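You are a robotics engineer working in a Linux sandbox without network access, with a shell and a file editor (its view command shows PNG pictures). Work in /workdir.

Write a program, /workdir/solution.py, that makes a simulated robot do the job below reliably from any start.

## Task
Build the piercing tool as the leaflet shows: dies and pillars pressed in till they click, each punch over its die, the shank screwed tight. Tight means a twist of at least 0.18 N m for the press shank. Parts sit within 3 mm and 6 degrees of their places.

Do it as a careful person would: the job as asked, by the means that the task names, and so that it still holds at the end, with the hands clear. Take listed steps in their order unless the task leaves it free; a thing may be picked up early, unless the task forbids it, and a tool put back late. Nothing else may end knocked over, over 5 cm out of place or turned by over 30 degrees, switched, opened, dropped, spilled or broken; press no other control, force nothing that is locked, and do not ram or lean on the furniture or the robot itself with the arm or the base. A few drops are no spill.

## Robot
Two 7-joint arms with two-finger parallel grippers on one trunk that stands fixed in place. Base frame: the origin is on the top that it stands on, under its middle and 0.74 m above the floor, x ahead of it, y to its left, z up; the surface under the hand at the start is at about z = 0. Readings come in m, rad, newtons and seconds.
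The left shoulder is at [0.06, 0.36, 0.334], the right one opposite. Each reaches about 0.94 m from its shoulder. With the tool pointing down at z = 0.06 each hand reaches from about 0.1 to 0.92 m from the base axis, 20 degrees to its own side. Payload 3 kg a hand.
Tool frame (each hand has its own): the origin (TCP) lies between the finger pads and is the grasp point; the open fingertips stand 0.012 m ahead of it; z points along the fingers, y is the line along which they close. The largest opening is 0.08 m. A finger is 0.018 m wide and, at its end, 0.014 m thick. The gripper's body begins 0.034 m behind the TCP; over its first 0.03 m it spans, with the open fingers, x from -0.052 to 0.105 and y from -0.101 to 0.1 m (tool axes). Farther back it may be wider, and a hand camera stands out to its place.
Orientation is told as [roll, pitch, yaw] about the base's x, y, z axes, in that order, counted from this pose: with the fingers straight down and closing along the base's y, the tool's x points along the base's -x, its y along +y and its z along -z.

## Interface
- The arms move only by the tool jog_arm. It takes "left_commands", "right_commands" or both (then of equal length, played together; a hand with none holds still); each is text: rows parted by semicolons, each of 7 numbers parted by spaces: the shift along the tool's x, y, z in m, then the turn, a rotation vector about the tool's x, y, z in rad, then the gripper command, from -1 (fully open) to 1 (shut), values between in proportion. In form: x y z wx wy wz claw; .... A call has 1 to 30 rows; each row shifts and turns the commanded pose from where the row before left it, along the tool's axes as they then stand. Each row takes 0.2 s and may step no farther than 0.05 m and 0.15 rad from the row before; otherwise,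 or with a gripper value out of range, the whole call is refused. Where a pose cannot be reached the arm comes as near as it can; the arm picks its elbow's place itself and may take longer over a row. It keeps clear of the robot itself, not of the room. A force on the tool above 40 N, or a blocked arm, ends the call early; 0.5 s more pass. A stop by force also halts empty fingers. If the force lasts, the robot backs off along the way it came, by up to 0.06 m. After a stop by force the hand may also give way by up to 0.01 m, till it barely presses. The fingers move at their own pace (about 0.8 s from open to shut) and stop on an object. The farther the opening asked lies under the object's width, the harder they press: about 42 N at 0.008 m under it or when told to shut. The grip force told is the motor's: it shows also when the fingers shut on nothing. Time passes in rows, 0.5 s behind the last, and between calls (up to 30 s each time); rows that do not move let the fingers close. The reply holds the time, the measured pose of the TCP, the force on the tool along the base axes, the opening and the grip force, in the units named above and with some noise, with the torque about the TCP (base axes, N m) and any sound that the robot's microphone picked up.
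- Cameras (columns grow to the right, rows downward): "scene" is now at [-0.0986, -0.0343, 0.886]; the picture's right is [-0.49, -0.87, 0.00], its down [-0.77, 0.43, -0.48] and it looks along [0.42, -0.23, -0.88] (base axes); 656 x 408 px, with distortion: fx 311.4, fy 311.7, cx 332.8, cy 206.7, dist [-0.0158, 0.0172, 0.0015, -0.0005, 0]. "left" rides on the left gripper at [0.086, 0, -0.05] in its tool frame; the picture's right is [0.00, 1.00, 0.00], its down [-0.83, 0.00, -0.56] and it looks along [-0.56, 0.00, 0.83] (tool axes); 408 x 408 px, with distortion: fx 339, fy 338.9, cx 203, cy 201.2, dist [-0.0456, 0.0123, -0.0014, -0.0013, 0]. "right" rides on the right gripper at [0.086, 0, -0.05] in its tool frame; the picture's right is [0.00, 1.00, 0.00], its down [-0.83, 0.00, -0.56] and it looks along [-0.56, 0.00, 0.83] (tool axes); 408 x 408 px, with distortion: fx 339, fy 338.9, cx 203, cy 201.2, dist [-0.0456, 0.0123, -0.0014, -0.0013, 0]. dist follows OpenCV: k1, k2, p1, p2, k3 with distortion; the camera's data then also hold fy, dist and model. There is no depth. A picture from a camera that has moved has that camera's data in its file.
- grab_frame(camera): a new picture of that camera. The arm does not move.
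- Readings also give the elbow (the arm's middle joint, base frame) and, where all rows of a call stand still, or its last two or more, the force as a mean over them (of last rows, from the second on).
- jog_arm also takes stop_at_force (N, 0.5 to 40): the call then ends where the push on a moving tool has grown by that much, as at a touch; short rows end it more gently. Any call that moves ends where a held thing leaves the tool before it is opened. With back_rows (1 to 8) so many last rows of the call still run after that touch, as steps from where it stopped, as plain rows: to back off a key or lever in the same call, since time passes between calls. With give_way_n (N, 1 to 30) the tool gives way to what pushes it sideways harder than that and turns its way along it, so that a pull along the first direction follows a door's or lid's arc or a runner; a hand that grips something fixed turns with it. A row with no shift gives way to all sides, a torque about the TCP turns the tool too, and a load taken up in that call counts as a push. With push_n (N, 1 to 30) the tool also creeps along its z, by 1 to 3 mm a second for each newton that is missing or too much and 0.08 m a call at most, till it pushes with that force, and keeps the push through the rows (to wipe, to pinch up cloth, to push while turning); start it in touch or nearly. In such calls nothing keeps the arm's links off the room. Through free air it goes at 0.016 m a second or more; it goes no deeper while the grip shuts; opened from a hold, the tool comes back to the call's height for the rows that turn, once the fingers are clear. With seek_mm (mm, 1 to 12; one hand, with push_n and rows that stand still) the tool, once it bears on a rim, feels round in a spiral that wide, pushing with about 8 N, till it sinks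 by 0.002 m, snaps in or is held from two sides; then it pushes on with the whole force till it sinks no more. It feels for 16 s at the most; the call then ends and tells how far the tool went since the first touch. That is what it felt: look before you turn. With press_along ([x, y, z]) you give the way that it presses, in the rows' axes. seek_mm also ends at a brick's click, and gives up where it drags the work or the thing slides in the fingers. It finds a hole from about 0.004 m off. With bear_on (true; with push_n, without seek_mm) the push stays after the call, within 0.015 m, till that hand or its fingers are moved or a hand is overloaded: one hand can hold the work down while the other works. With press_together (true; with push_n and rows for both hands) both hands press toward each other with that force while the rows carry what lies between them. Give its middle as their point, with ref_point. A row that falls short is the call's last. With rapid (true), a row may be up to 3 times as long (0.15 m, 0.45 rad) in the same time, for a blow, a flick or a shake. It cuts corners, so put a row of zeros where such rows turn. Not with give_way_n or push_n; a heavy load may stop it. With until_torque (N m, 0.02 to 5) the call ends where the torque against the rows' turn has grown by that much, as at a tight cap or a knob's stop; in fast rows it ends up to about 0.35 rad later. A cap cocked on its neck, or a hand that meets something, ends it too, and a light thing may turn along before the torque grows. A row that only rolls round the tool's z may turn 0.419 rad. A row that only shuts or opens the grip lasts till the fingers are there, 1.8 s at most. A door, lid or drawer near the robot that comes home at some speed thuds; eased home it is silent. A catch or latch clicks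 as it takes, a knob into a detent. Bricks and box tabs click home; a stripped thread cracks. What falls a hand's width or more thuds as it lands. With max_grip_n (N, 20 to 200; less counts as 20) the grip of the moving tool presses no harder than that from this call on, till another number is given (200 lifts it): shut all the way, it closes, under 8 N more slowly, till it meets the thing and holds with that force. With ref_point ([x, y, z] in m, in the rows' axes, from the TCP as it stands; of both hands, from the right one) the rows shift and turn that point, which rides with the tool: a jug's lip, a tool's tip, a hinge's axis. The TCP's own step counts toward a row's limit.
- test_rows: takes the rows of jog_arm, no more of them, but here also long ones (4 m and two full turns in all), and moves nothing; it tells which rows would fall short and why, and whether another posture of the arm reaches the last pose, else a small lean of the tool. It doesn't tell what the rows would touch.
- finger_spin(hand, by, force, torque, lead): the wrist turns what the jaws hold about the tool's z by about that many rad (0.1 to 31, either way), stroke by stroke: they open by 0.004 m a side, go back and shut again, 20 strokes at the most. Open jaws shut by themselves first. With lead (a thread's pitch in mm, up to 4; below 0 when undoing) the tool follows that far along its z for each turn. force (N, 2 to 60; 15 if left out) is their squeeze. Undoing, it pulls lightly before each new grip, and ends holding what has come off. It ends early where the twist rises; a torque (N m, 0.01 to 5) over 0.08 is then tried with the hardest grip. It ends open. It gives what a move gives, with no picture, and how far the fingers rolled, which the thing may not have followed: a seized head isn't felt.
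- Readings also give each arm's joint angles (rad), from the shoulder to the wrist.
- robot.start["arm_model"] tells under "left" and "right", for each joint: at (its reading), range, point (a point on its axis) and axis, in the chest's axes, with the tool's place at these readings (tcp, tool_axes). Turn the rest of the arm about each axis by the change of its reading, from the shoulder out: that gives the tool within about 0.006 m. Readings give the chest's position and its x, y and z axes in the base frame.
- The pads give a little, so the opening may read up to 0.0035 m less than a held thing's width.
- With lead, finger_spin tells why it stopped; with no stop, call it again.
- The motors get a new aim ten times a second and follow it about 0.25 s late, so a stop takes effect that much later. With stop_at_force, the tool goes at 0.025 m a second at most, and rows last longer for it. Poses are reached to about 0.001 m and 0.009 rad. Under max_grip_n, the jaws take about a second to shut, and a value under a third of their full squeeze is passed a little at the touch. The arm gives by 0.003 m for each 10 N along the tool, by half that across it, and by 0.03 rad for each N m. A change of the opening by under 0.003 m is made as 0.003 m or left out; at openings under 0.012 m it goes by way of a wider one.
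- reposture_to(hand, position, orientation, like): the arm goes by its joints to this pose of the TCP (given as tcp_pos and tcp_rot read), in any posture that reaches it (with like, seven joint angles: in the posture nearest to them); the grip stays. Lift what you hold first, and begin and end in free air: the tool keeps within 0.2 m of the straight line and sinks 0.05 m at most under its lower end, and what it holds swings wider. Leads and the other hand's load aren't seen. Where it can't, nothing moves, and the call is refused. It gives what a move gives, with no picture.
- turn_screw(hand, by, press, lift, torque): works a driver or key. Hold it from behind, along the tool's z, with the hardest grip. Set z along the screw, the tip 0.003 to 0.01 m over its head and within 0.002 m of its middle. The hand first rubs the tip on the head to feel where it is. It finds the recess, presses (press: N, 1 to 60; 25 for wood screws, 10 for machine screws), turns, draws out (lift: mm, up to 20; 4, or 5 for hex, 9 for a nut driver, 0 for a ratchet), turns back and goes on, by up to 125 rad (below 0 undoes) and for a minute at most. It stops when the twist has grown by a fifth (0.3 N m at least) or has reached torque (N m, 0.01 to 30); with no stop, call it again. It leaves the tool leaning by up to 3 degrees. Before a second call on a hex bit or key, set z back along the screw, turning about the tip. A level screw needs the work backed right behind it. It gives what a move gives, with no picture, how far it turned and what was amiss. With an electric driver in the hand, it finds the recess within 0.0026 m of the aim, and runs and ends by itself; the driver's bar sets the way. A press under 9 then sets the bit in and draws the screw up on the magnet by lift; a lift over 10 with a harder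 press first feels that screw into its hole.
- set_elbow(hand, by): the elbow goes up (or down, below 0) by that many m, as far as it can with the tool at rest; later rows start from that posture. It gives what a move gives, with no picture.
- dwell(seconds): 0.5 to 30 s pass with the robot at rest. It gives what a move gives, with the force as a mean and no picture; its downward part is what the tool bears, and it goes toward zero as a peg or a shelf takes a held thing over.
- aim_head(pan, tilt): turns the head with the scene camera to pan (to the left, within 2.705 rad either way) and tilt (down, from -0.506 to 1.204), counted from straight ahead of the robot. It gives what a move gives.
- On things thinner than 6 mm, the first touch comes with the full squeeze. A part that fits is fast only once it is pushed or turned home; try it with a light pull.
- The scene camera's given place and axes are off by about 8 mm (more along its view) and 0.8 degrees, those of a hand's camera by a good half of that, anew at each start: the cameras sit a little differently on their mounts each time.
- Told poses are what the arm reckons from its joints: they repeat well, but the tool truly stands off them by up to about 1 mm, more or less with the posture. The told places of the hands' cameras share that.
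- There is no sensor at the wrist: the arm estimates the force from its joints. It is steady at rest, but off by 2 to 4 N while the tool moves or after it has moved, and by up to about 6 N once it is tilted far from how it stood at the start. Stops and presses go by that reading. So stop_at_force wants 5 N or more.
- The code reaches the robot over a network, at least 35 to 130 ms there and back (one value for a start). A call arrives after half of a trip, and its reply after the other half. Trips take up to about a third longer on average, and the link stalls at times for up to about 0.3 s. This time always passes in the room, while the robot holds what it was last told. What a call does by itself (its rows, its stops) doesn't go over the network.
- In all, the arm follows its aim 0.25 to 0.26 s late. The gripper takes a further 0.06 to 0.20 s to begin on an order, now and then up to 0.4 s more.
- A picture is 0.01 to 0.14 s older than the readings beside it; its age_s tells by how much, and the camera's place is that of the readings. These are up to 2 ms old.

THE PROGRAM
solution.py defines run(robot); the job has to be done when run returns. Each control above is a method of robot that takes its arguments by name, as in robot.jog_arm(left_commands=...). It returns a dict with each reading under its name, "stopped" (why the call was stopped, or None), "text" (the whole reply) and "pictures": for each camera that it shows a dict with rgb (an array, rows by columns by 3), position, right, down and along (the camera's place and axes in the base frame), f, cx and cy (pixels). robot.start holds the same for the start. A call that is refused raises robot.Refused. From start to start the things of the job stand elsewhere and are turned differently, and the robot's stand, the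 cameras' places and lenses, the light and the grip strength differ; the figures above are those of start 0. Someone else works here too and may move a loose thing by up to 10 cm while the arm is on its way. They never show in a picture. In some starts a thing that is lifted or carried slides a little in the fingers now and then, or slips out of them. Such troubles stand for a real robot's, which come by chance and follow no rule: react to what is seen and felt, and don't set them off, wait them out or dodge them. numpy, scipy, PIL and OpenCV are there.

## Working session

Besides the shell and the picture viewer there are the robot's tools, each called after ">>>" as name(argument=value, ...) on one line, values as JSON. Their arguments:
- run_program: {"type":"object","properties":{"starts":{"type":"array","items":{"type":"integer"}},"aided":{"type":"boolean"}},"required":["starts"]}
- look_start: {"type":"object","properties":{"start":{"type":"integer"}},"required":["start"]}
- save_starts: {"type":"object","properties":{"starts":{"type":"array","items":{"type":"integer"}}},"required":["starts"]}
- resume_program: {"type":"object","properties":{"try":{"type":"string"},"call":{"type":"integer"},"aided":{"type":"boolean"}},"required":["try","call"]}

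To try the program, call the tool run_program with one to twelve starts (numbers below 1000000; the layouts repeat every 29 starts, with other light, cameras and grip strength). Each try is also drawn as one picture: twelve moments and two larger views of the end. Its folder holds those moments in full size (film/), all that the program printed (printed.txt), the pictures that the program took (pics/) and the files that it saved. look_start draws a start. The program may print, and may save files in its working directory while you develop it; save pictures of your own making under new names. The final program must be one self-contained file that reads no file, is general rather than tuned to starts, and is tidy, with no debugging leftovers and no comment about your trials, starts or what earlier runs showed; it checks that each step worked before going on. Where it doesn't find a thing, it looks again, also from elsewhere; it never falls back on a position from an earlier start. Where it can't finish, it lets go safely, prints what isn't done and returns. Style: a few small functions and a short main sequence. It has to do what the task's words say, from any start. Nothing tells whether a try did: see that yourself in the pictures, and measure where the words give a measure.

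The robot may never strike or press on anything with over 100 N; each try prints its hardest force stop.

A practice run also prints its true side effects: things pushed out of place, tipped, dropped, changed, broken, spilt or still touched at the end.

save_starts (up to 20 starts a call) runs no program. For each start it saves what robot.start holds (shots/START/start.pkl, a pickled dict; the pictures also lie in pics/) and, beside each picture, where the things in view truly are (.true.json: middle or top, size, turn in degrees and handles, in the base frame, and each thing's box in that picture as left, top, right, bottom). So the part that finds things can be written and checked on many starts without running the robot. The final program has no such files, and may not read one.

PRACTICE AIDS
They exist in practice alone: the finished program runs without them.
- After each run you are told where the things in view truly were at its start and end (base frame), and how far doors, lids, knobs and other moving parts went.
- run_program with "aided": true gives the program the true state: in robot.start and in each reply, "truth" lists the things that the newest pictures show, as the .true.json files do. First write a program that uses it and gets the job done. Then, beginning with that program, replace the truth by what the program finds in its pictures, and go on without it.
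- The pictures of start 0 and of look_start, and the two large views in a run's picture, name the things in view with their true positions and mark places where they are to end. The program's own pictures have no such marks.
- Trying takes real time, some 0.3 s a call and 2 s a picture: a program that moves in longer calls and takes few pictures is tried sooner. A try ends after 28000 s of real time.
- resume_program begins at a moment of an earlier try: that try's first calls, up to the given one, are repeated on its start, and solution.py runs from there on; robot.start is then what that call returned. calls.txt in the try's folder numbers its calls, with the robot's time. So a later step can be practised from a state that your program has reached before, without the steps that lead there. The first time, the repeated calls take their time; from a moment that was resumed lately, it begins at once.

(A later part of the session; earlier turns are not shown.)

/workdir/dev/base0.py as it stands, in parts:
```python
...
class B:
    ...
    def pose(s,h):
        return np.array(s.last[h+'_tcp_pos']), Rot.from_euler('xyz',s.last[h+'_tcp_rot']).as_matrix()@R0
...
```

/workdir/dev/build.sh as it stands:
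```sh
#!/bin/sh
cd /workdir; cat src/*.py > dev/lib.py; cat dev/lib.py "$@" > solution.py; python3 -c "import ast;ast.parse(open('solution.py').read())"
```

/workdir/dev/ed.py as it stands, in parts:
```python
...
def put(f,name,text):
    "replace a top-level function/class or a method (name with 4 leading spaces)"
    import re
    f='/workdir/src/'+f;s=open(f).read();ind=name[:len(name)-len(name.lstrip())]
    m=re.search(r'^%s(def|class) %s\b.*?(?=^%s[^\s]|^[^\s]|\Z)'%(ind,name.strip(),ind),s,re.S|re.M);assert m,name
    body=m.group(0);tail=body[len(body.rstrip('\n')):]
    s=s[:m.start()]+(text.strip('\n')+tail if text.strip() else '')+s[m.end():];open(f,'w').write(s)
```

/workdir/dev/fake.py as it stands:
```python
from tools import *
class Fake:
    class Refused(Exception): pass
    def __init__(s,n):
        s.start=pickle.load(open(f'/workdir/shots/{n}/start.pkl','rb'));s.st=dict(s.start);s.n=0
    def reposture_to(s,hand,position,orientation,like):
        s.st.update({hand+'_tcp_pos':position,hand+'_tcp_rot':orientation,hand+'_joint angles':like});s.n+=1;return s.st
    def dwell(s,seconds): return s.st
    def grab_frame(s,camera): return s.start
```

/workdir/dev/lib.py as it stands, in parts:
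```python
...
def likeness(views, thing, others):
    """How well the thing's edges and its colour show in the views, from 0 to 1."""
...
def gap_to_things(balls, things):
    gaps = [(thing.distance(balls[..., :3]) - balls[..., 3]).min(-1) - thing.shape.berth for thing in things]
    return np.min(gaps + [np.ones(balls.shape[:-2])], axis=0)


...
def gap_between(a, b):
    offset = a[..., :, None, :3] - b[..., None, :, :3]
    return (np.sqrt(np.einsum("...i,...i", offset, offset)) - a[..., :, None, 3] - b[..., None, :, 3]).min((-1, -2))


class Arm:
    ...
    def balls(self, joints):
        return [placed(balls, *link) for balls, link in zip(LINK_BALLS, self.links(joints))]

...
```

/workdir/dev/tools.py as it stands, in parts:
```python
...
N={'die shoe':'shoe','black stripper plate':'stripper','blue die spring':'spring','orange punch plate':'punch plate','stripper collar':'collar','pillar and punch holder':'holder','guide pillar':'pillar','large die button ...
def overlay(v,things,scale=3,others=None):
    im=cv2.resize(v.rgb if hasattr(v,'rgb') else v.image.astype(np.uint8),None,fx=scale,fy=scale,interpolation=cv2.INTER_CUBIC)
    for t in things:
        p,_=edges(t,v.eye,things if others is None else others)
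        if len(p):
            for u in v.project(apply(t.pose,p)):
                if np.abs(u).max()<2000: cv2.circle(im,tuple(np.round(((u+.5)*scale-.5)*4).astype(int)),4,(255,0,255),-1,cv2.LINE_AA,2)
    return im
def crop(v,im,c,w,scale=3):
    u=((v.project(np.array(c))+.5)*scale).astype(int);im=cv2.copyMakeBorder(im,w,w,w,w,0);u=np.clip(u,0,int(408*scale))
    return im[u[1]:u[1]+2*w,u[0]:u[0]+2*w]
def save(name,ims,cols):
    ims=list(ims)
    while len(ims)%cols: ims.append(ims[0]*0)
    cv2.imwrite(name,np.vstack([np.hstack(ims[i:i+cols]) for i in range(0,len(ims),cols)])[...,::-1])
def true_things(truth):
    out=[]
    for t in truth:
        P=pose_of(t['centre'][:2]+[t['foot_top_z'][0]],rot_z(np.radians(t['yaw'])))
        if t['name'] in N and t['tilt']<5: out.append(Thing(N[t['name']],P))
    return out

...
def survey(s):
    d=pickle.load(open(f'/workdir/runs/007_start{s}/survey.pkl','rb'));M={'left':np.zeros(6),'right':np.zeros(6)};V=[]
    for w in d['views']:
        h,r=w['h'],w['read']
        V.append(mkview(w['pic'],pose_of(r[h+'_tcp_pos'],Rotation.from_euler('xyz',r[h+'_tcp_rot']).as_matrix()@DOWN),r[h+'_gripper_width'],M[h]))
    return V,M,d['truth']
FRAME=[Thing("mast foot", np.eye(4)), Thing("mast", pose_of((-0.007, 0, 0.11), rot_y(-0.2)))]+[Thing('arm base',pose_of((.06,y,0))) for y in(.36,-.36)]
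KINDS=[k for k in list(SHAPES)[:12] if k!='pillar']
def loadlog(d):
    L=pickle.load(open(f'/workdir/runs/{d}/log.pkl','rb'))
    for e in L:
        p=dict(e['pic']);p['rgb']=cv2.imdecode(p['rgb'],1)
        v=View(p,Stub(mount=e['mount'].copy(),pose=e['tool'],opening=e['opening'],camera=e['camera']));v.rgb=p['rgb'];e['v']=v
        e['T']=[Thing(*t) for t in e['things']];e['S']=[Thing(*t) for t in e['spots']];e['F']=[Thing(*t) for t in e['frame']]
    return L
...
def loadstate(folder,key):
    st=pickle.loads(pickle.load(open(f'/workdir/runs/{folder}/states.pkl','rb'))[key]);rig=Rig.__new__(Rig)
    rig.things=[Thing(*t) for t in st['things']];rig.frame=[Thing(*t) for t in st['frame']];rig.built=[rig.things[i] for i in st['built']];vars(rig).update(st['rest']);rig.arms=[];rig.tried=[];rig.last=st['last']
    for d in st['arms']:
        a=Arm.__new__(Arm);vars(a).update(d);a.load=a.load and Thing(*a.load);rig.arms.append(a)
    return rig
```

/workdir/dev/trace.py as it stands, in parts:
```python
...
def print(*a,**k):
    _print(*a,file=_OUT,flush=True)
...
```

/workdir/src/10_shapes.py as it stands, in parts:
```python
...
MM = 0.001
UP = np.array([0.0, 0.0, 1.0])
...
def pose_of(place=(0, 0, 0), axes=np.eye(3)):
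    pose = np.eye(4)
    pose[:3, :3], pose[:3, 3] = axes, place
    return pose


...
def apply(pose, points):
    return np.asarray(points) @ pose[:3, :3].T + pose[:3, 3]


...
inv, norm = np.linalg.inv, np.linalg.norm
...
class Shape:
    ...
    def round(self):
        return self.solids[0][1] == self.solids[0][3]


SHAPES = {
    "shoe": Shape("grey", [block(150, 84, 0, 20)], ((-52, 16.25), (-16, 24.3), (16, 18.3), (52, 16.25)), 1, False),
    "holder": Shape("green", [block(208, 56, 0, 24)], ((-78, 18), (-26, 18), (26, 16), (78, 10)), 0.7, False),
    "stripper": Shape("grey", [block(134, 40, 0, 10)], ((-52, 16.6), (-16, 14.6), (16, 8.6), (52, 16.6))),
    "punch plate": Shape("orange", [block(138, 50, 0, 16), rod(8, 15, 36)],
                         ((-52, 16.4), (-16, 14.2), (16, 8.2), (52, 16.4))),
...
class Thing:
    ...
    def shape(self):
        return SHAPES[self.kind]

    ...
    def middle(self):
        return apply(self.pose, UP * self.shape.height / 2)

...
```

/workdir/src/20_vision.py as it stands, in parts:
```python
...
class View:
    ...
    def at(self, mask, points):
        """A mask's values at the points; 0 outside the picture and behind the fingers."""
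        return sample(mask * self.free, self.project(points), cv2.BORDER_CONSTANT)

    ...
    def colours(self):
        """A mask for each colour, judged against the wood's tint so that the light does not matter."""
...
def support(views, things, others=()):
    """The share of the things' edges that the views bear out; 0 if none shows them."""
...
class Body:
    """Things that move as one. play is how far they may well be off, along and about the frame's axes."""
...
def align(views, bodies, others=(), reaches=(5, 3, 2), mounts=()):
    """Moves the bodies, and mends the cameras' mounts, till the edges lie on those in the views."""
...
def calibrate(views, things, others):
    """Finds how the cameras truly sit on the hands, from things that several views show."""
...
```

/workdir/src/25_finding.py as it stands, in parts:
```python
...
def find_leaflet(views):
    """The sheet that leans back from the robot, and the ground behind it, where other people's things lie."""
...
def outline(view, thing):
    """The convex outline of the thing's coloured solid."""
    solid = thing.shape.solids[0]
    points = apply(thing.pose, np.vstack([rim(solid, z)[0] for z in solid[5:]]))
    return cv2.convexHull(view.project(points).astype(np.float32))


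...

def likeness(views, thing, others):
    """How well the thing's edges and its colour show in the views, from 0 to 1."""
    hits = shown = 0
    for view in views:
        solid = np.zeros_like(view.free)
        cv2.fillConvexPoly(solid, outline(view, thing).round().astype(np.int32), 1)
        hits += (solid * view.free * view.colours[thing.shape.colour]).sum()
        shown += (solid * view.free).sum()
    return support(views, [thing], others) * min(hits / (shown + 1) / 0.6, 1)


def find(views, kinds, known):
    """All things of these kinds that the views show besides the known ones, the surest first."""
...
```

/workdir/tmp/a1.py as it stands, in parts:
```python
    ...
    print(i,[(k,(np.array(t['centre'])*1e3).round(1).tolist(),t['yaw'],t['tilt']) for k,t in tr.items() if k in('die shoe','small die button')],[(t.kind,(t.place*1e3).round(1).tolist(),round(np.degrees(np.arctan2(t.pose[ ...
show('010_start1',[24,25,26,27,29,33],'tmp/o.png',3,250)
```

```bash
cd /workdir; awk '/== large punch/{f=1} /== shank/{f=0} f' runs/019_start27/trace.txt | cut -c1-170 | sed -e 's/  */ /g'; grep -E "#18[0-2] " runs/019_start27/trace.txt
```

```text
== large punch -16 call 455 cpu107
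 #456 jog l t788 [-133.9 847.1 520.7] F [ 0.4 0.6 -1.5] w33.7 sl0.97 
 #457 jog r t788 [ 342.8 -271.1 145.8] F [ 0. -0.2 0.2] w16.2 sl0.19 
 take left large punch [ 407.2 -143.3 0. ] slant 0.00 cost 0.2+0.4
 #458 rep r t792 [ 344.1 -713.2 377. ] F [-0.5 0.2 1. ] w16.2 sl0.77 
 #459 rep r t794 [-384.9 -636.5 520.3] F [-0.2 0.8 1.3] w16.2 sl0.37 
 #460 rep l t797 [287.7 882.7 484.3] F [-0.2 0. -2.9] w33.7 sl1.15 {'OFF': ([-1.38, -0.01, 0.24, 1.7, -0.06, 1.39, 0.01], [-1.21, -0.01, 0.07, 1.71, -0.06, 1.39, 0.0
 #461 rep l t799 [630.6 580.1 446.6] F [-0.7 1.9 -0.8] w33.7 sl1.16 
 #462 rep l t802 [651.4 93.3 411. ] F [-0.4 -1.2 -0.4] w33.7 sl1.17 
 #463 rep l t803 [ 406.4 -142.3 187.7] F [ 2. 1. -1.8] w33.7 sl1.06 
 spot v72 large punch 0.56 [-0.7 0.6 0. 0. 0. 0. ]
 #466 jog l t808 [ 407.1 -142.5 86.1] F [ 0.3 -0.1 -0.1] w33.7 sl1.06 
 spot v73 large punch 0.67 [-0.1 0.5 -0. 0. 0. 0. ]
 #469 jog l t811 [ 406.4 -142.2 63.4] F [ 0.4 -0.7 1.3] w33.7 sl1.07 
 #470 jog l t812 [ 406.4 -142.2 63.4] F [ 0.7 -0.7 1.4] w19.1 sl1.07 
 #471 jog l t813 [ 407.1 -142.4 87.4] F [-0.7 -0.1 -1.9] w19.1 foot [ 407. -142.4 24. ] sl1.06 
 #472 jog l t816 [ 406.5 -141.6 188.7] F [ 0.1 -1.6 -4.3] w19.1 foot [ 406.4 -141.6 125.3] sl1.06 
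 #473 rep l t817 [ 332.7 -259.7 188.1] F [ 1.7 2.5 -2.1] w19.1 foot [ 332.5 -259.6 124.7] sl1.12 
 spot v74 large punch 0.75 [-0.2 0.4 0.2 3.5 -6.6 0. ]
 spot v74 large punch 0.76 [ -0.2 0.4 0.3 3.8 -11.1 0. ]
 spot v74 large punch 0.76 [ -0.2 0.4 0.3 3.9 -11.4 0. ]
 spot v74 punch plate 0.70 [0. 0.1 0.1 0. 0. 4.5]
 #476 jog l t822 [ 332.7 -259.2 168.6] F [ 0.6 -0.2 -0.1] w19.1 foot [ 332.9 -259.1 105.2] sl1.11 
 spot v75 large punch 0.72 [-0.3 0.4 0.3 2.6 -6.4 0. ]
 spot v75 large punch 0.72 [-0.6 0.4 0.5 2.8 -7.3 0. ]
 spot v75 large punch 0.72 [-0.7 0.4 0.5 2.9 -6.5 0. ]
 spot v75 punch plate 0.74 [ 0.1 0.3 0.3 0. 0. -0.7]
 #479 jog l t825 [ 332.3 -258.5 153.5] F [ 0.8 -1.4 -1.6] w19.1 foot [ 332.5 -258.4 90.1] sl1.09 
 #480 jog l t832 [ 333. -258.9 123.4] F [ 0.3 0. -1.5] w19.1 foot [ 333.2 -258.8 60. ] sl1.04 
 #481 jog l t835 [ 333.1 -259.3 118.5] F [-1. 0.6 -0.3] w19.1 foot [ 333.3 -259.2 55.1] sl1.03 {'stopped': 'stopped in row 10 (left hand): force'}
 #482 jog l t836 [ 332.9 -259.4 118.5] F [-0.7 1.3 2.6] w19.1 foot [ 333.3 -259.2 55.1] sl1.03 
 #483 jog l t837 [ 333.2 -259. 118.4] F [-1.3 -0.8 3.6] w19.1 foot [ 333.8 -259.1 55. ] sl1.02 
 #484 jog l t838 [ 333.2 -259.4 118.4] F [-0.9 -0.1 1.1] w19.1 foot [ 333.6 -259.3 55. ] sl1.03 
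 #485 jog l t838 [ 333.2 -259.4 118.4] F [-0.9 0.2 1.6] w19.1 foot [ 333.6 -259.3 55. ] sl1.03 
 #486 jog l t840 [ 333.2 -259.1 118.4] F [ 0.5 0.2 -0.9] w19.1 foot [ 333.8 -259.1 55. ] sl1.03 {'stopped': 'stopped in row 6 (left hand): force'}
 #487 jog l t841 [ 333.1 -259.4 118.5] F [-1.4 1.3 3.1] w19.1 foot [ 333.4 -259.2 55.1] sl1.03 
 #488 jog l t842 [ 333.1 -259.1 118.4] F [-0.7 1.6 1.8] w19.1 foot [ 333.8 -259.1 55. ] sl1.02 
 #489 jog l t843 [ 333. -259. 118.4] F [-0.7 1.5 3.4] w19.1 foot [ 333.4 -259. 55. ] sl1.03 
 #490 jog l t844 [ 333. -259. 118.4] F [-0.6 1.7 3.8] w19.1 foot [ 333.4 -259. 55. ] sl1.03 
 #491 jog l t846 [ 332.9 -258.8 118.5] F [-0.4 2.7 -0.6] w28.1 foot [ 333.4 -258.8 55.1] sl1.03 
 #492 jog l t848 [ 332.6 -258.1 135.9] F [ 0. 0.2 -1.6] w28.1 sl1.06 
 #493 jog l t849 [ 332.5 -258.2 156.2] F [ 1.5 -1.8 -2.4] w28.1 sl1.09 
 spot v76 large punch 0.66 [ 0. 0.3 -0. 0. 0. 0. ]
 seated -0.0
== small punch 16 call 495 cpu110
 #496 jog l t851 [ 332.4 -258.3 156. ] F [ 1.5 -1.8 -2.4] w28.1 sl1.09 
 #497 jog r t852 [-385.2 -637.8 520.5] F [0.8 0.4 0. ] w16.2 sl0.38 
 take right small punch [77.7 78.5 0. ] slant 0.75 cost 4.9+0.4
 #498 jog r t855 [-385.1 -637.7 520.6] F [0.9 0.2 0.3] w30.4 sl0.38 
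 #499 rep l t857 [732. 62.7 401.1] F [ 0.6 1.2 -1.9] w28.1 sl0.94 
 #500 rep l t860 [730. 550.4 664.9] F [ 1.9 0.5 -1.6] w28.1 sl0.75 
 #501 rep l t861 [417.7 867. 583.8] F [ 2.2 0.8 -1.2] w28.1 sl0.96 {'OFF': ([-0.82, 0.02, -0.11, 1.51, -0.1, 1.27, -0.25], [-1.08, 0.02, 0.15, 1.5, -0.11, 1.27, -0.2
 #502 rep l t864 [ 28.5 884.1 520.6] F [-0.3 0.2 -1. ] w28.1 sl1.15 {'OFF': ([-1.48, -0.1, -0.14, 1.7, -0.02, 1.54, 0.02], [-1.63, -0.1, -0.0, 1.7, -0.0, 1.54, -0.0])
 #503 rep r t867 [ 65.9 -884.3 424.7] F [ 1.6 0.1 -0.2] w30.4 sl1.02 {'OFF': ([-1.84, -0.02, 0.24, 1.83, 0.12, 1.48, 0.14], [-1.61, -0.02, 0.01, 1.83, 0.11, 1.48, 0
 #504 rep r t870 [ 497. -621. 333.7] F [0. 0.1 0.6] w30.4 sl1.07 
 #505 rep r t872 [ 481.8 -134.7 253.4] F [1.6 0.3 1.6] w30.4 sl0.94 
 #506 rep r t874 [ 77.3 78. 187.5] F [-0.7 2.1 4.2] w30.4 sl0.80 
 spot v77 small punch 0.77 [-0.5 -0.1 0. 0. 0. 0. ]
 #509 jog r t878 [76.5 77.6 90.2] F [-0.3 1.5 3.8] w30.4 sl0.80 
 spot v78 small punch 0.47 [-0.4 -0.2 0. 0. 0. 0. ]
 #512 jog r t881 [76.4 77.2 66.9] F [-0.4 1.5 3.9] w30.4 sl0.81 
 #513 jog r t882 [76.5 77.3 67. ] F [-0.6 1.3 3.8] w14.9 sl0.81 
 #514 jog r t884 [76.2 77.3 91.6] F [-1. 1. 0.2] w14.9 foot [76.8 77.6 24.6] sl0.80 
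 #515 jog r t886 [ 76. 77. 187.9] F [0. 2. 0.9] w14.9 foot [ 76.6 77.3 120.9] sl0.80 
 #516 rep l t888 [-159.4 836.9 520.7] F [ 0.7 -1.5 -0.6] w28.1 sl0.94 
 #517 rep r t890 [232.2 4.7 223.4] F [-0.7 3.6 1.6] w14.9 foot [232.6 11.4 156.7] sl0.69 
 #518 rep r t893 [ 333.4 -123.7 221.9] F [0. 2.3 3.7] w14.9 foot [ 337.6 -118.2 155.3] sl0.58 
 #519 rep r t894 [ 355.5 -281.2 187.7] F [0.9 2.7 1.8] w14.9 foot [ 356.1 -281.7 120.7] sl0.47 
 spot v79 small punch 0.54 [-0. 0.1 0.3 -4.2 -1.1 0. ]
 spot v79 small punch 0.55 [-0.8 0.1 0.8 -4.7 -0.2 0. ]
 spot v79 small punch 0.54 [-0.2 -0.1 -0.2 4.5 92.6 0. ]
 spot v79 punch plate 0.63 [ 0.1 -0.1 0.5 0. 0. -4.3]
 #522 jog r t898 [ 354.8 -281.8 172.4] F [0.4 2.4 3.4] w14.9 foot [ 355.4 -281.9 105.4] sl0.53 
 spot v80 small punch 0.50 [-0.1 -0.1 0.3 -4.2 0. 0. ]
 spot v80 small punch 0.60 [-0.7 -0.1 0.3 1.3 61.1 0. ]
 spot v80 small punch 0.60 [-0.8 -0.1 0.4 1.3 61. 0. ]
 spot v80 punch plate 0.67 [ 0. -0.5 0.6 0. 0. -3.3]
 #525 jog r t902 [ 354.6 -281.9 156.8] F [0.6 1.8 4. ] w14.9 foot [ 355.3 -282. 89.8] sl0.52 
 #526 jog r t908 [ 355.3 -282.2 127.2] F [1.1 3.4 3.6] w14.9 foot [ 355.9 -282.3 60.2] sl0.53 
 #527 jog r t912 [ 356.9 -282.2 113.7] F [0.6 1.6 6.7] w14.9 foot [ 357.5 -282.3 46.7] sl0.53 {'stopped': 'stopped in row 18 (right hand): force'}
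 #528 jog r t914 [ 357.1 -281.8 113.7] F [1.9 3.5 9.8] w14.9 foot [ 357.6 -281.6 46.7] sl0.54 
 #529 jog r t915 [ 356.9 -281.8 112.4] F [0.2 2.2 6.6] w14.9 foot [ 357.9 -282.2 45.4] sl0.51 
 #530 jog r t916 [ 356.8 -281.8 113. ] F [ 2.2 -0.2 9.9] w14.9 foot [ 357.5 -281.9 46. ] sl0.53 
 #531 jog r t916 [ 356.7 -281.7 113. ] F [2.7 0.5 8.8] w14.9 foot [ 357.5 -281.8 46. ] sl0.53 
 #532 jog r t917 [ 356.7 -281.7 113. ] F [1.3 1.6 2.2] w14.9 foot [ 357.4 -281.8 46. ] sl0.53 {'stopped': 'stopped in row 2 (right hand): force'}
 #533 jog r t918 [ 357.8 -281.6 113. ] F [2.9 3.8 9.7] w14.9 foot [ 358.5 -281.6 46. ] sl0.55 
 #534 jog r t920 [ 357.3 -282.1 111.7] F [3.3 2.3 4.5] w14.9 foot [ 358. -282.4 44.7] sl0.52 
 #535 jog r t920 [ 357.2 -282.2 111.6] F [1.7 2.8 1.8] w14.9 foot [ 357.7 -282.5 44.6] sl0.52 {'stopped': 'stopped in row 1 (right hand): the force on the tool pass
 #536 jog r t921 [ 357.3 -282.2 111.7] F [1.5 2.9 1.7] w14.9 foot [ 357.8 -282.5 44.7] sl0.52 
 #537 jog r t925 [ 356.8 -283.7 108.3] F [ 1.4 -1.2 0.9] w14.9 foot [ 356.6 -284.1 41.3] sl0.27 {'stopped': 'stopped in row 15 (right hand): force'}
 #538 jog r t926 [ 356.9 -283.3 105.7] F [ 2.2 -0.4 1.1] w14.9 foot [ 356.9 -283.8 38.7] sl0.30 
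 #539 jog r t927 [ 356.2 -284.1 106.9] F [-0.6 -3.7 4.7] w14.9 foot [ 356. -284.3 39.9] sl0.25 
 #540 jog r t928 [ 356.6 -283.9 106.5] F [ 1.8 -0.7 -0.1] w14.9 foot [ 356.3 -284.3 39.5] sl0.27 
 #541 jog r t929 [ 356.5 -283.9 106.4] F [ 2.1 -0.5 0.2] w14.9 foot [ 356.2 -284.3 39.4] sl0.27 
 #542 jog r t930 [ 356.6 -283.9 106.4] F [ 2.6 -0.2 0.4] w24.8 foot [ 356.3 -284.3 39.4] sl0.27 
 #543 jog r t931 [ 356.3 -283.5 126.1] F [ 3.3 -0.2 -1.3] w24.8 sl0.28 
 #544 jog r t932 [ 356. -283.5 145.8] F [ 3.1 -0.2 -1. ] w24.8 sl0.29 
 spot v81 small punch 0.61 [ 0.1 0.5 -2.5 0. 0. 0. ]
 seated -2.5
    #180 jog l t323 [ 307.7 -235.   111.8] F [ 1.4  4.4 20.9] w0.0 sl1.13 
    #181 jog l t324 [ 306.5 -233.8  110.8] F [ 1.8  1.4 -0.1] w0.7 sl1.13 {'stopped': 'stopped in row 1 (left hand): the force on the tool passed its limit at 40 N (the readings are from after the stop)', 'heard': 'snap'}
    #182 jog l t325 [ 306.8 -233.7  139.4] F [ 1.5  1.6 -3.1] w0.0 sl1.18 
```

```bash
cd /workdir; cat > tmp/slips.py <<'E'
import sys;sys.path[:0]=['dev']
from tools import *
import os
for d in sys.argv[1:]:
    if not os.path.exists(f'runs/{d}/log.pkl'): continue
    L=pickle.load(open(f'runs/{d}/log.pkl','rb'));last=None;out=[]
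    for i,e in enumerate(L):
        if e['load'] and e['truth']:
            k,P=e['load'];W=e['tool']@P;mid=apply(W,UP*SHAPES[k].height/2)
            c=[t for t in e['truth'] if N.get(t['name'])==k]
            if not c: continue
            t=min(c,key=lambda t:norm(np.array(t['centre'])-mid));d_=(np.array(t['centre'])-mid)*1e3
            if last!=k or norm(d_)>2 or t['tilt']>2: out.append(f"{i}:{k} {d_.round(1)} t{t['tilt']}" if norm(d_)>1.5 or t['tilt']>1.5 else '.')
            last=k
        else: last=None
    print(d,' '.join(out))
E
python3 tmp/slips.py $(cd runs; ls -d 01[3-9]_*); python3 -c "
import pickle
L=pickle.load(open('/workdir/runs/019_start27/log.pkl','rb'));print(L[80]['truth'][:2])"
```

```text
013_start1 . . . . . . . . .
013_start17 . . . . . .
013_start8 . . . . . . . . . .
017_start8 . . . .
018_start30 . . . . . . . . 60:spring [1.3 0.7 0.9] t0 . . . . 82:shank [2.  0.6 0.4] t0 83:shank [2.3 0.5 1.3] t0 86:shank [1.4 0.1 2.7] t0
018_start37 . . . . . . . . . . . . .
018_start52 . . . . . . . . . . . . .
018_start56 . . .
019_start25 . . 51:small die [ 0.4 -1.   1.4] t3
019_start27 . . . . . . . . . . . . .
019_start6 . . . 32:pillar [1.3 1.9 0.1] t6 33:pillar [-1.4 -0.9  0.4] t5 34:pillar [-1.4 -0.9  0.4] t5 35:pillar [-1.4 -0.9  0.4] t5
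[{'name': 'die shoe', 'centre': [0.344, -0.27, 0.01], 'size': [0.15, 0.084, 0.02], 'yaw': -45.0, 'tilt': 0, 'foot_top_z': [0.0, 0.02]}, {'name': 'stripper collar', 'centre': [0.381, -0.307, 0.026], 'size': [0.026, 0.026, 0.012], 'yaw': 126.0, 'tilt': 0, 'foot_top_z': [0.02, 0.032]}]
```

```bash
cd /workdir; head -150 runs/019_start25/trace.txt | grep -E "find|cal|missing" | cut -c1-700; awk '/#182 /{f=1} /#203 /{f=0} f' runs/019_start25/trace.txt | cut -c1-170; awk '/#300 /{f=1} f' runs/019_start25/trace.txt | head -40 | cut -c1-200
```

```text
  find [('punch plate', 0.58, [572.0, -410.0, 0.0], 0), ('holder', 0.48, [110.0, -114.0, 0.0], 0), ('shoe', 0.43, [241.0, -386.0, 0.0], 0)]
  cal ['punch plate', 'holder', 'shoe'] dict_values([array([ 1.4,  1. ,  5.1, -0.7, -5. , -0.6]), array([ 0.5,  3.8, -0.9, -2.2, -2.1, -6.1])]) [0.   0.   0.   0.   0.   0.   0.79 0.79 0.78 0.67 0.   0.  ]
  find [('spring', 0.81, [230.0, -273.0, 0.0], 0), ('small punch', 0.8, [304.0, -539.0, 0.0], 0), ('large die', 0.79, [262.0, 75.0, 0.0], 0), ('spring', 0.78, [560.0, -268.0, 0.0], 0), ('shoe', 0.76, [243.0, -389.0, 0.0], 0), ('punch plate', 0.76, [574.0, -414.0, 0.0], 0), ('small punch', 0.75, [350.0, -111.0, 0.0], 0), ('collar', 0.7, [401.0, -427.0, 0.0], 0), ('small die', 0.68, [184.0, 112.0, 0.0], 0), ('large punch', 0.62, [428.0, -259.0, 0.0], 0), ('shank', 0.62, [317.0, -177.0, 0.0], 0), ('holder', 0.61, [114.0, -114.0, 0.0], 0), ('stripper', 0.6, [369.0, -312.0, 0.0], 0), ('shoe', 0.25, [692.0, -189.0, 0.0], 0)]
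  missing ['collar']
  find []
  missing ['collar']
== large die -16 call 92 cpu33
  cal ['stripper'] dict_values([array([ 1.3,  0.5,  6.2, -1.8, -1.9, -3.3])]) [0.55 0.55 0.49 0.46 0.55 0.53]
    #182 jog l t322 [ 257.5 -381.4  145.2] F [0.  0.2 0.2] w0.0 sl0.85 
    #183 rep l t324 [ 381.6 -331.1  171.5] F [ 0.7 -0.1  0.4] w0.0 sl0.78 
!! #183 reposture_to was refused: it found no way there; nothing moved
    #184 rep l t326 [ 318.6 -360.3  154.5] F [1.2 0.4 0.3] w0.0 sl0.68 
!! #184 reposture_to was refused: it found no way there; nothing moved
    #185 rep l t327 [ 287.3 -372.5  147.7] F [1.8 1.  1.3] w0.0 sl0.63 
!! #185 reposture_to was refused: it found no way there; nothing moved
!! #185 reposture_to was refused: it found no way there; nothing moved
    #186 jog l t329 [ 271.8 -378.1  144.1] F [ 1.8 -0.3  1.2] w0.0 sl0.60 
!! #186 reposture_to was refused: it found no way there; nothing moved
    #187 jog l t331 [ 256.8 -381.7  140.4] F [2.2 1.4 0.2] w0.0 sl0.58 
    #188 jog l t334 [ 256.9 -382.6   53.8] F [-0.1 -0.6  1.1] w0.0 sl0.54 
    #189 jog l t338 [ 256.5 -382.3   41.8] F [0.6 0.5 1.4] w0.0 sl0.52 {'stopped': 'stopped in row 16 (left hand): force'}
    #190 jog l t338 [ 256.6 -382.1   41.8] F [-0.3  0.3  5.5] w0.0 sl0.53 
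    #191 jog l t339 [ 256.6 -382.2   41.7] F [-1.9  4.1 12.5] w0.0 sl0.53 
    #192 jog l t340 [ 256.6 -382.1   41.6] F [-0.8  3.8 18.7] w0.0 sl0.53 
    #193 jog l t341 [ 256.6 -382.    41.5] F [-2.4  5.7 27. ] w0.0 sl0.54 
    #194 jog l t342 [ 256.2 -382.    40.5] F [-1.5  3.2 29.2] w0.0 sl0.54 {'heard': 'snap'}
    #195 jog l t344 [ 256.3 -379.   121.8] F [ 0.5 -1.1  0.7] w0.0 sl0.60 
== small die 16 call 195 cpu48
    #196 jog l t345 [ 255.8 -379.   136.1] F [ 0.7 -0.7  0.5] w0.0 sl0.60 
    #197 jog r t347 [-414.8 -583.7  521.2] F [0.3 0.6 0.5] w80.1 sl0.28 
  take left small die [184.  111.8   0. ] slant -0.50 cost 3.2+0.5
    #198 jog l t350 [ 255.8 -379.   135.7] F [ 0.3 -0.5  0.6] w32.1 sl0.60 
!! #198 reposture_to was refused: it found no way there; nothing moved
!! #198 reposture_to was refused: it found no way there; nothing moved
!! #198 reposture_to was refused: it found no way there; nothing moved
    #199 jog r t356 [-361.6 -669.4  520.9] F [0.9 2.6 0.5] w80.1 sl0.41 {'stopped': 'stopped in row 22 (left hand): the arm was blocked (arm near the other arm)'}
!! #199 the right arm did not get through
small die: the right arm did not get through
    #200 jog l t356 [ 255.7 -379.   135.7] F [ 0.6 -0.4  0.3] w32.1 sl0.60 
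    #201 jog r t357 [-361.6 -669.4  521. ] F [1.  2.6 0.5] w80.1 sl0.41 
  take left small die [184.  111.8   0. ] slant -0.25 cost 2.7+1.9
!! #201 reposture_to was refused: it found no way there; nothing moved
!! #201 reposture_to was refused: it found no way there; nothing moved
!! #201 reposture_to was refused: it found no way there; nothing moved
    #202 jog r t362 [-357.3 -673.9  520.8] F [-0.5 -0.7  0.6] w80.1 sl0.42 {'stopped': 'stopped in row 3 (left hand): the arm was blocked (arm near the other arm)'}
!! #202 the right arm did not get through
small die: the right arm did not get through
    #300 jog r t528 [ 227.9 -396.5  145.6] F [0.4 1.4 0.9] w26.4 sl0.11 
  >> press #300
    #301 jog l t531 [-229.9  797.2  521. ] F [0.1 1.2 1.4] w0.0 sl0.83 
    #302 rep r t533 [  94.8 -743.2  320.1] F [ 0.1  4.5 -0.7] w26.4 sl0.67 
    #303 rep r t534 [-415.4 -582.7  520.9] F [ 0.3  2.4 -1.5] w26.4 sl0.25 
    #304 rep l t538 [220.5 911.3 519.6] F [ 1.2 -0.4  1.7] w0.0 sl1.04 {'OFF': ([-1.46, 0.01, 0.21, 1.59, -0.12, 1.48, -0.38], [-1.18, 0.01, -0.06, 1.59, -0.11, 1.47, -0.38])}
    #305 rep l t541 [630.7 610.  517.3] F [-0.3 -0.6  0.1] w0.0 sl0.93 
    #306 rep l t544 [707.5  24.6 346.6] F [ 0.9 -0.2  1.4] w0.0 sl0.72 
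!! #306 reposture_to was refused: it found no way there; nothing moved
    #307 rep l t546 [ 523.1 -243.3  245.8] F [ 0.2 -0.1  0.6] w0.0 sl0.62 
!! #307 reposture_to was refused: it found no way there; nothing moved
    #308 rep l t547 [ 385.2 -337.5  194.1] F [1.1 0.9 2.3] w0.0 sl0.57 
!! #308 reposture_to was refused: it found no way there; nothing moved
    #309 jog l t556 [ 254.6 -387.7  148.5] F [1.9 1.5 1.8] w0.0 sl0.52 
    #310 jog l t558 [ 232.3 -396.   141.3] F [1.  0.7 1.1] w0.0 sl0.38 
!! #310 the left arm did not get through
small die: the left arm did not get through
    #311 jog l t559 [ 232.2 -396.   141.4] F [1.1 0.8 1.1] w0.0 sl0.38 
    #312 jog r t560 [-414.9 -584.2  521.1] F [-1.5 -0.7 -1.2] w26.4 sl0.26 
  >> press #312
    #313 rep l t562 [ 358.7 -368.6  249. ] F [0.6 0.6 1.7] w0.0 sl0.34 
!! #313 reposture_to was refused: it found no way there; nothing moved
    #314 rep l t564 [ 279.9 -390.8  187.6] F [1.4 0.7 1.7] w0.0 sl0.41 
!! #314 reposture_to was refused: it found no way there; nothing moved
!! #314 reposture_to was refused: it found no way there; nothing moved
    #315 jog l t567 [ 250.8 -395.1  162.5] F [-0.3  0.6  1.9] w0.0 sl0.43 
!! #315 reposture_to was refused: it found no way there; nothing moved
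!! #315 reposture_to was refused: it found no way there; nothing moved
    #316 jog l t570 [ 233.  -394.7  144.1] F [-0.8  0.2  1. ] w0.0 sl0.28 
!! #316 reposture_to was refused: it found no way there; nothing moved
    #317 jog l t571 [ 233.  -394.7  144.3] F [-0.5  0.4  1.2] w0.0 sl0.28 
!! #317 the left arm did not get through
small die: the left arm did not get through
!! #317 the small die could not be built in
Stopped, since the small die could not be built in. Not done: small die, pillar, pillar, collar, collar, stripper, spring, spring, punch plate, large punch, small punch, shank
  >> withdraw #317
    #318 jog l t572 [ 233.  -394.7  144.2] F [-0.6  0.3  1.1] w0.0 sl0.28 
    #319 jog r t573 [-414.9 -584.2  521.1] F [-1.4  1.2 -1.7] w26.4 sl0.26 
    #320 rep l t576 [832.7 153.  442. ] F [0.4 0.5 1.6] w0.0 sl0.31 
    #321 rep l t578 [710.  665.2 485.1] F [0.6 0.  1. ] w0.0 sl0.59 
```

```bash
cd /workdir; cat > tmp/g1.py <<'E'
import sys;sys.path[:0]=['dev']
from tools import *
for key in ['T183','T184','T185','T186','T198','T199','T202','T220','T306','T307','T308','T310','T314','T315','T316','T317']:
    rig=loadstate('019_start25',key);a,b=rig.arms
    A,B=a.balls(a.joints),b.balls(b.joints)
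    G=np.array([[gap_between(x,y) for y in B] for x in A]);i,j=np.unravel_index(G.argmin(),G.shape)
    s=''
    if rig.last[0]=='reposture_to':
        q=np.array(rig.last[1]['like']);h=rig.last[1]['hand'];A2=a.balls(q) if h=='left' else A;B2=b.balls(q) if h=='right' else B
        G2=np.array([[gap_between(x,y) for y in B2] for x in A2]);s='goal %s gap %.0f %s'%(h,G2.min()*1e3,np.unravel_index(G2.argmin(),G2.shape))
    print(key,(a.pose[:3,3]*1e3).round(),a.joints.round(2),b.joints.round(2)[:2],'gap %.0f'%(G.min()*1e3),i,j,'base %.0f'%(gap_to_things(np.vstack(A[2:]),rig.frame[2:4])*1e3),s)
E
python3 tmp/g1.py; cat dev/exp_margin.py | head -60
```

```text
T183 [ 382. -331.  172.] [ 1.22  0.79 -0.09  1.33 -0.01  0.92 -1.32] [-2.58 -0.1 ] gap 173 5 1 base 179 goal left gap 53 (np.int64(5), np.int64(1))
T184 [ 319. -360.  154.] [ 1.24  0.86 -0.    1.23 -0.04  1.   -1.83] [-2.58 -0.1 ] gap 110 5 1 base 119 goal left gap 53 (np.int64(5), np.int64(1))
T185 [ 287. -372.  148.] [ 1.23  0.9   0.07  1.18 -0.09  1.04 -2.06] [-2.58 -0.1 ] gap 80 5 1 base 90 goal left gap 66 (np.int64(5), np.int64(1))
T186 [ 272. -378.  144.] [ 1.16  0.93  0.21  1.15 -0.21  1.07 -2.14] [-2.58 -0.1 ] gap 64 5 1 base 75 goal left gap 52 (np.int64(5), np.int64(1))
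T198 [ 256. -379.  136.] [ 1.    0.99  0.51  1.15 -0.47  1.11 -2.15] [-2.58 -0.1 ] gap 51 5 1 base 60 goal right gap 38 (np.int64(5), np.int64(1))
T199 [ 256. -379.  136.] [ 1.    0.99  0.51  1.15 -0.47  1.11 -2.15] [-2.45 -0.1 ] gap 42 5 1 base 60 
T202 [ 256. -379.  136.] [ 1.    0.99  0.51  1.15 -0.47  1.11 -2.15] [-2.44 -0.11] gap 42 5 1 base 60 
T220 [ 256. -379.  136.] [ 1.    0.99  0.51  1.15 -0.47  1.11 -2.15] [-2.44 -0.11] gap 41 5 1 base 60 
T306 [708.  25. 347.] [ 0.46  0.55  0.07  1.27 -0.17  1.26 -1.13] [-2.6 -0.1] gap 458 3 2 base 295 goal left gap 23 (np.int64(5), np.int64(1))
T307 [ 523. -243.  246.] [ 0.86  0.76  0.11  1.17 -0.16  1.19 -1.3 ] [-2.6 -0.1] gap 320 5 1 base 273 goal left gap 23 (np.int64(5), np.int64(1))
T308 [ 385. -338.  194.] [ 1.06  0.87  0.13  1.12 -0.15  1.15 -1.38] [-2.6 -0.1] gap 186 5 1 base 200 goal left gap 23 (np.int64(5), np.int64(1))
T310 [ 232. -396.  141.] [ 0.79  1.35  1.23  1.   -1.2   1.42 -1.14] [-2.6 -0.1] gap 26 5 1 base 49 
T314 [ 280. -391.  188.] [ 0.95  1.04  0.65  0.96 -0.58  1.28 -1.64] [-2.6 -0.1] gap 79 6 1 base 112 goal left gap 47 (np.int64(5), np.int64(1))
T315 [ 251. -395.  162.] [ 0.89  1.14  0.86  0.98 -0.8   1.3  -1.67] [-2.6 -0.1] gap 48 5 1 base 75 goal left gap 25 (np.int64(5), np.int64(1))
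T316 [ 233. -395.  144.] [ 0.78  1.45  1.42  0.96 -1.38  1.53 -1.62] [-2.6 -0.1] gap 28 5 1 base 51 goal left gap 22 (np.int64(5), np.int64(1))
T317 [ 233. -395.  144.] [ 0.78  1.45  1.42  0.96 -1.38  1.53 -1.62] [-2.6 -0.1] gap 28 5 1 base 50 


def run(robot):
    np.set_printoptions(suppress=True,linewidth=200,precision=3)
    rig=Rig(robot)
    for arm in rig.arms: rig.lift(arm,.4)
    for arm in sorted(rig.arms, key=lambda arm: -abs(arm.pose[1, 3])): rig.park(arm, np.array([0.4, 0, 0]))
    P=pose_of((.53,-.005,0),rot_z(np.radians(-37)))@pose_of((0,-.022,0))
    rig.frame+=[Thing('leaflet',P@nudge([0,0,.133,1.06,0,0])),Thing('far side',P@pose_of((0,.69,0)))];rig.floor=.1
    L,R=rig.arms
    def gaps(arm,q):
        o=rig.other(arm);B=arm.balls(q);ob=o.balls(o.joints)
        return 'other %.3f frame %s self %.3f slack %.2f'%(gap_between(np.vstack(B[2:]),np.vstack(ob)),np.array([gap_to_things(np.vstack(B[2:]),[f]) for f in rig.frame[:4]]),gap_between(np.vstack([B[4][3:],*B[5:]]),np.vstack(B[:2])),arm.slack(q))
    for arm,a,b,yaw,z in ((L,(.3,-.29),(.14,-.34),3.09,.14),(L,(.3,-.29),(.14,-.34),1.5,.14),(L,(.12,-.12),(.08,-.28),1.5,.14),(L,(.24,.05),(.08,.02),3.14,.16),(L,(.24,.05),(.08,.02),1.5,.16),(R,(.36,-.3),(.18,-.34),0,.14),(R,(.36,-.3),(.18,-.34),3,.14),(R,(.14,-.09),(.08,-.24),1.5,.14)):
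        poses=[pose_of((*p,z),rot_z(yaw)@DOWN) for p in np.linspace(a,b,17)]
        c,q=rig.stance(arm,poses[:4]);print('==',arm.name,a,b,yaw,c,q)
        if q is None: continue
        try: rig.go(arm,q)
        except Trouble as t: print(t);continue
        mode='rep';last=''
        for p in poses:
            Q=arm.postures(p);d=norm(np.nan_to_num(Q-arm.joints,nan=9),axis=1);q=Q[d.argmin()]
            o=rig.other(arm)
            if arm.room(q,rig.frame,np.vstack(o.balls(o.joints)))<.004: print(mode,'ok to my limit',last);break
            if mode=='rep':
                try:
                    rig.call('reposture_to',hand=arm.name,position=p[:3,3].tolist(),like=q.tolist(),orientation=Rotation.from_matrix(p[:3,:3]@DOWN).as_euler('xyz').tolist());arm.aim=p
                except Trouble: print('rep last ok',last,'\n refused at',gaps(arm,q));mode='jog'
            if mode=='jog' and not rig.slide(arm,p,stop_at_force=15): print('jog short',gaps(arm,arm.joints),rig.reply['text'][:200]);break
            last=gaps(arm,arm.joints)
        else: print(mode,'ok to the end',last)
        rig.slide(arm,poses[0])
```

```bash
cd /workdir; cat dev/test_find.py; cat dev/ed.py; cat dev/plan_all.py; ls runs
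```

```text
from tools import *
for s in map(int,sys.argv[2:]):
    lib.CREASE=float(sys.argv[1]);t0=time.time()
    V,M,tr=survey(s);T=true_things(tr);F=FRAME+find_leaflet(V)
    calibrate(V,find(V,["shoe","punch plate","holder"],F),F)
    out=[]
    for t in find(V,KINDS,F):
        d=min([norm((t.place-u.place)[:2])+(not t.shape.round and t.pose[:3,0]@u.pose[:3,0]<0)*.1 for u in T if u.kind==t.kind]+[9])
        out.append('%s %.2f/%.1f'%(t.kind,t.score,d*1e3))
    print(s,'%.0fs'%(time.time()-t0),*out,sep=', ',flush=True)
def sub(f,*pairs):
    f='/workdir/src/'+f if '/' not in f else f;s=open(f).read()
    for a,b in zip(pairs[::2],pairs[1::2]):
        assert s.count(a)==1,(f,s.count(a),a)
        s=s.replace(a,b)
    open(f,'w').write(s)
def put(f,name,text):
    "replace a top-level function/class or a method (name with 4 leading spaces)"
    import re
    f='/workdir/src/'+f;s=open(f).read();ind=name[:len(name)-len(name.lstrip())]
    m=re.search(r'^%s(def|class) %s\b.*?(?=^%s[^\s]|^[^\s]|\Z)'%(ind,name.strip(),ind),s,re.S|re.M);assert m,name
    body=m.group(0);tail=body[len(body.rstrip('\n')):]
    s=s[:m.start()]+(text.strip('\n')+tail if text.strip() else '')+s[m.end():];open(f,'w').write(s)
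from fake import *
from plot import truth
import os
os.chdir('/workdir')
def world(s):
    rig=Rig(Fake(s));tr=truth(s);rig.things=true_things(tr);rig.floor=TRAVEL_FLOOR
    t=[t for t in tr if 'piercing tool' in t['name']][0];P=pose_of(t['centre'][:2]+[0],rot_z(np.radians(t['yaw'])))@pose_of((0,-.022,0))
    rig.frame+=[Thing('leaflet',P@nudge([0,0,.133,1.06,0,0])),Thing('far side',P@pose_of((0,.69,0)))]
    rig.built=[t for t in rig.things if t.kind=='shoe']
    for a in rig.arms: a.joints=a.parked(np.array([.4,0,0]));a.pose=pose_of(*a.links(a.joints)[-1])
    return rig
def tag(r,c): return '%s%.0f%s'%(r.arm.name[0],c,'/'*round(np.arccos(min(1,-r.tool[2,2]))/.25))
if __name__=='__main__':
  for s in map(int,sys.argv[1:]):
    rig=world(s);t0=time.time();out=[]
    for step in STEPS:
        parts=[t for t in rig.things if t.kind==step.kind and t not in rig.built];o=''
        seat=place_for(rig,step,step.seat)
        if not parts: o='-';part=Thing(step.kind,seat);rig.things.append(part)
        else:
          part=parts[0]
          for _ in range(4):
            c,final=plan_step(rig,step)
            if c.part is None:
                if step.kind!='stripper': o+='XXX';break
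                try: r=plan_touch(rig,part);sh=plan_drag(rig,part,r)
                except Trouble as t: o+=str(t);break
                part.pose=pose_of(sh)@part.pose;o+='drag:'+tag(r,r.cost)+'>'
            else:
                part=c.part;o+=tag(c.take,c.cost);part.pose=c.goal
                if final: break
                o+='>'
        part.pose=seat;rig.built.append(part)
        if step.fixing=='press':
            try: r=plan_touch(rig,part);o+='p'+tag(r,r.cost)
            except Trouble: o+='pXXX'
        out.append(o)
    print('%2d'%s,*out,'%.0fs'%(time.time()-t0),flush=True)
004_start0
006_start0
007_start0
007_start13
007_start16
007_start2
007_start47
007_start7
008_start9
009_start9
010_start1
010_start17
010_start8
011_start1
011_start17
011_start8
012_start17
013_start1
013_start17
013_start8
014_start17
015_start23
016_start23
017_start8
018_start30
018_start37
018_start52
018_start56
019_start12
019_start25
019_start27
019_start6
```

```bash
cd /workdir; cat > tmp/f1.py <<'E'
import sys;sys.path[:0]=['dev']
from tools import *
L=loadlog('019_start25');V=[e['v'] for e in L[:12]]
for v in V: v.mount[:]=[e for e in L[12:] if e['h']==L[V.index(v)]['h']][0]['mount']
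ims=[]
for k in('collar','small punch'):
    t=Thing(k,pose_of((.302,-.542,0)));align(V,[Body([t])],[],(8,4,2));print(k,t.place,likeness(V,t,[]),[round(likeness([v],t,[]),2) for v in V])
    for v in V:
        if v.at(1,t.middle[None])[0]>0: ims.append(crop(v,overlay(v,[t],6),t.middle,150,6))
save('tmp/o.png',ims,len(ims)//2)
E
python3 tmp/f1.py
```

```text
collar [ 0.3012 -0.5427  0.    ] 0.6593433388809495 [np.float32(0.0), np.float32(0.0), np.float32(0.0), np.float32(0.0), np.float32(0.0), np.float32(0.0), np.float64(0.66), np.float32(0.0), np.float32(0.0), np.float32(0.0), np.float32(0.0), np.float32(0.0)]
small punch [ 0.3044 -0.5386  0.    ] 0.795938772025074 [np.float32(0.0), np.float32(0.0), np.float32(0.0), np.float32(0.0), np.float32(0.0), np.float32(0.0), np.float64(0.8), np.float32(0.0), np.float32(0.0), np.float32(0.0), np.float32(0.0), np.float32(0.0)]
```

View /workdir/tmp/o.png

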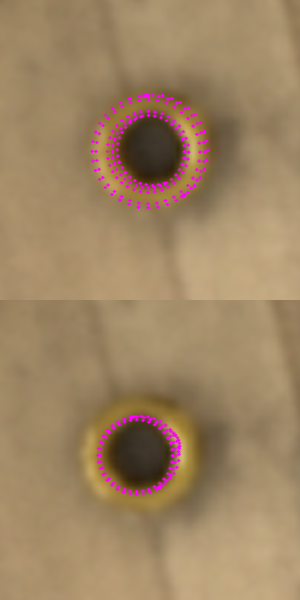

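```bash
cd /workdir/dev
python3 - <<'E'
from ed import *
put('25_finding.py','likeness','''
def likeness(views, thing, others):
    """How well the thing's edges show in the views and its colour just fills its outline, from 0 to 1."""
    hits = shown = 0
    for view in views:
        solid, colour = np.zeros_like(view.free), view.colours[thing.shape.colour]
        cv2.fillConvexPoly(solid, outline(view, thing).round().astype(np.int32), 1)
        hits += (solid * colour * view.free).sum()
        shown += (np.maximum(solid, cv2.dilate(solid, np.ones((7, 7))) * colour) * view.free).sum()
    return support(views, [thing], others) * min(hits / (shown + 1) / 0.6, 1)
''')
E
sh build.sh trace.py 2>/dev/null || (cd ..; sh dev/build.sh dev/trace.py)
cat > test_find.py <<'E'
from tools import *
def load(d):
    if d.isdigit(): V,M,tr=survey(int(d));return V,true_things(tr)
    L=loadlog(d);L=[e for e in L[:12] if not e['things']];M={'left':np.zeros(6),'right':np.zeros(6)};T={}
    for e in L:
        e['v'].mount=M[e['h']]
        for t in true_things(e['truth'] or []): T[t.kind,*(t.place*100).round()]=t
    return [e['v'] for e in L],list(T.values())
if __name__=='__main__':
  for s in sys.argv[1:]:
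    t0=time.time();V,T=load(s);F=FRAME+find_leaflet(V)
    calibrate(V,find(V,["shoe","punch plate","holder"],F),F)
    out=[];bad=[];found=find(V,KINDS,F)
    for t in found:
        d=min([norm((t.place-u.place)[:2])+(not t.shape.round and t.kind!='stripper' and t.pose[:3,0]@u.pose[:3,0]<0)*.1 for u in T if u.kind==t.kind]+[9])
        (out if d<.005 or t.kind=='holder' else bad).append('%s %.2f'%(t.kind,t.score))
    H=[t for t in found if t.kind=='holder'][:1];P=[]
    for h in H: P=[round(float(support(V,[Thing('pillar',h.pose@pose_of((x*MM,0,.005)))],F+found)),2) for x,_ in h.shape.holes]
    print(s,len(out),*out[-4:],'| BAD',*bad,'| pil',P,'%.0fs'%(time.time()-t0),flush=True)
E
cd /workdir; (python3 dev/test_find.py 0 2 7 13 16 47 013_start1 013_start17 > tmp/tf1.txt 2>&1 &) ; python3 dev/test_find.py 013_start8 018_start30 018_start37 018_start52 018_start56 019_start6 019_start25 019_start27; sleep 20; cat tmp/tf1.txt
```

```text
013_start8 13 shank 0.67 large punch 0.64 small die 0.57 collar 0.56 | BAD shank 0.23 | pil [0.58, 0.58, 0.13, 0.07] 25s
018_start30 13 holder 0.68 stripper 0.67 collar 0.67 large punch 0.62 | BAD shoe 0.24 | pil [0.61, 0.61, 0.1, 0.03] 25s
018_start37 13 collar 0.67 shank 0.66 collar 0.64 large punch 0.60 | BAD | pil [0.58, 0.57, 0.13, 0.05] 23s
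018_start52 13 holder 0.66 shank 0.65 stripper 0.61 large punch 0.40 | BAD shoe 0.27 | pil [0.57, 0.53, 0.1, 0.04] 28s
018_start56 13 small punch 0.58 stripper 0.54 holder 0.51 large punch 0.46 | BAD | pil [0.46, 0.45, 0.12, 0.04] 23s
019_start6 13 holder 0.71 collar 0.69 collar 0.68 shank 0.60 | BAD shoe 0.33 | pil [0.57, 0.59, 0.14, 0.08] 28s
019_start25 13 large punch 0.62 shank 0.62 holder 0.61 stripper 0.60 | BAD shoe 0.25 | pil [0.56, 0.57, 0.17, 0.04] 24s
019_start27 13 collar 0.70 collar 0.70 stripper 0.69 shank 0.67 | BAD shoe 0.32 | pil [0.58, 0.53, 0.15, 0.07] 27s
0 13 collar 0.67 stripper 0.65 small punch 0.65 shank 0.63 | BAD | pil [0.56, 0.53, 0.12, 0.04] 19s
2 13 collar 0.57 holder 0.54 stripper 0.48 large punch 0.46 | BAD | pil [0.58, 0.47, 0.09, 0.05] 21s
7 13 stripper 0.67 holder 0.65 collar 0.65 shank 0.56 | BAD stripper 0.56 | pil [0.5, 0.53, 0.12, 0.05] 21s
13 13 stripper 0.56 holder 0.53 large punch 0.43 small punch 0.41 | BAD shank 0.35 | pil [0.51, 0.5, 0.06, 0.02] 19s
16 13 small punch 0.65 collar 0.65 shank 0.61 stripper 0.48 | BAD shank 0.27 | pil [0.61, 0.6, 0.15, 0.03] 19s
47 13 large punch 0.58 spring 0.58 small punch 0.57 collar 0.51 | BAD | pil [0.63, 0.59, 0.1, 0.04] 19s
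013_start1 13 small die 0.62 holder 0.61 stripper 0.60 shank 0.50 | BAD | pil [0.52, 0.51, 0.07, 0.02] 29s
013_start17 13 holder 0.63 small punch 0.60 stripper 0.60 large punch 0.57 | BAD | pil [0.54, 0.54, 0.12, 0.06] 26s
```

```bash
cd /workdir; cat > tmp/f2.py <<'E'
import sys;sys.path[:0]=['dev']
from test_find import *
ims=[]
for s,k in(('7','stripper'),('019_start6','shoe'),('13','shank'),('16','shank')):
    V,T=load(s);F=FRAME+find_leaflet(V)
    calibrate(V,find(V,["shoe","punch plate","holder"],F),F)
    for t in [t for t in find(V,KINDS,F) if t.kind==k]:
        print(s,t.kind,t.place,t.score)
        v=max(V,key=lambda v:likeness([v],t,F));ims.append(crop(v,overlay(v,[t],2),t.middle,130,2))
save('tmp/o.png',ims,4)
E
python3 tmp/f2.py
```

```text
7 stripper [ 0.443 -0.361  0.   ] 0.6713291579218412
7 stripper [0.427  0.0221 0.    ] 0.5555801419712861
019_start6 shoe [ 0.3318 -0.2336  0.    ] 0.855980715803322
019_start6 shoe [ 0.6907 -0.208   0.    ] 0.32896586050215043
13 shank [0.3702 0.4472 0.    ] 0.5914456636804027
13 shank [0.6193 0.1747 0.    ] 0.34729678254562935
16 shank [0.3779 0.189  0.    ] 0.6052415633698233
16 shank [0.7139 0.7125 0.    ] 0.26761126850873557
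```

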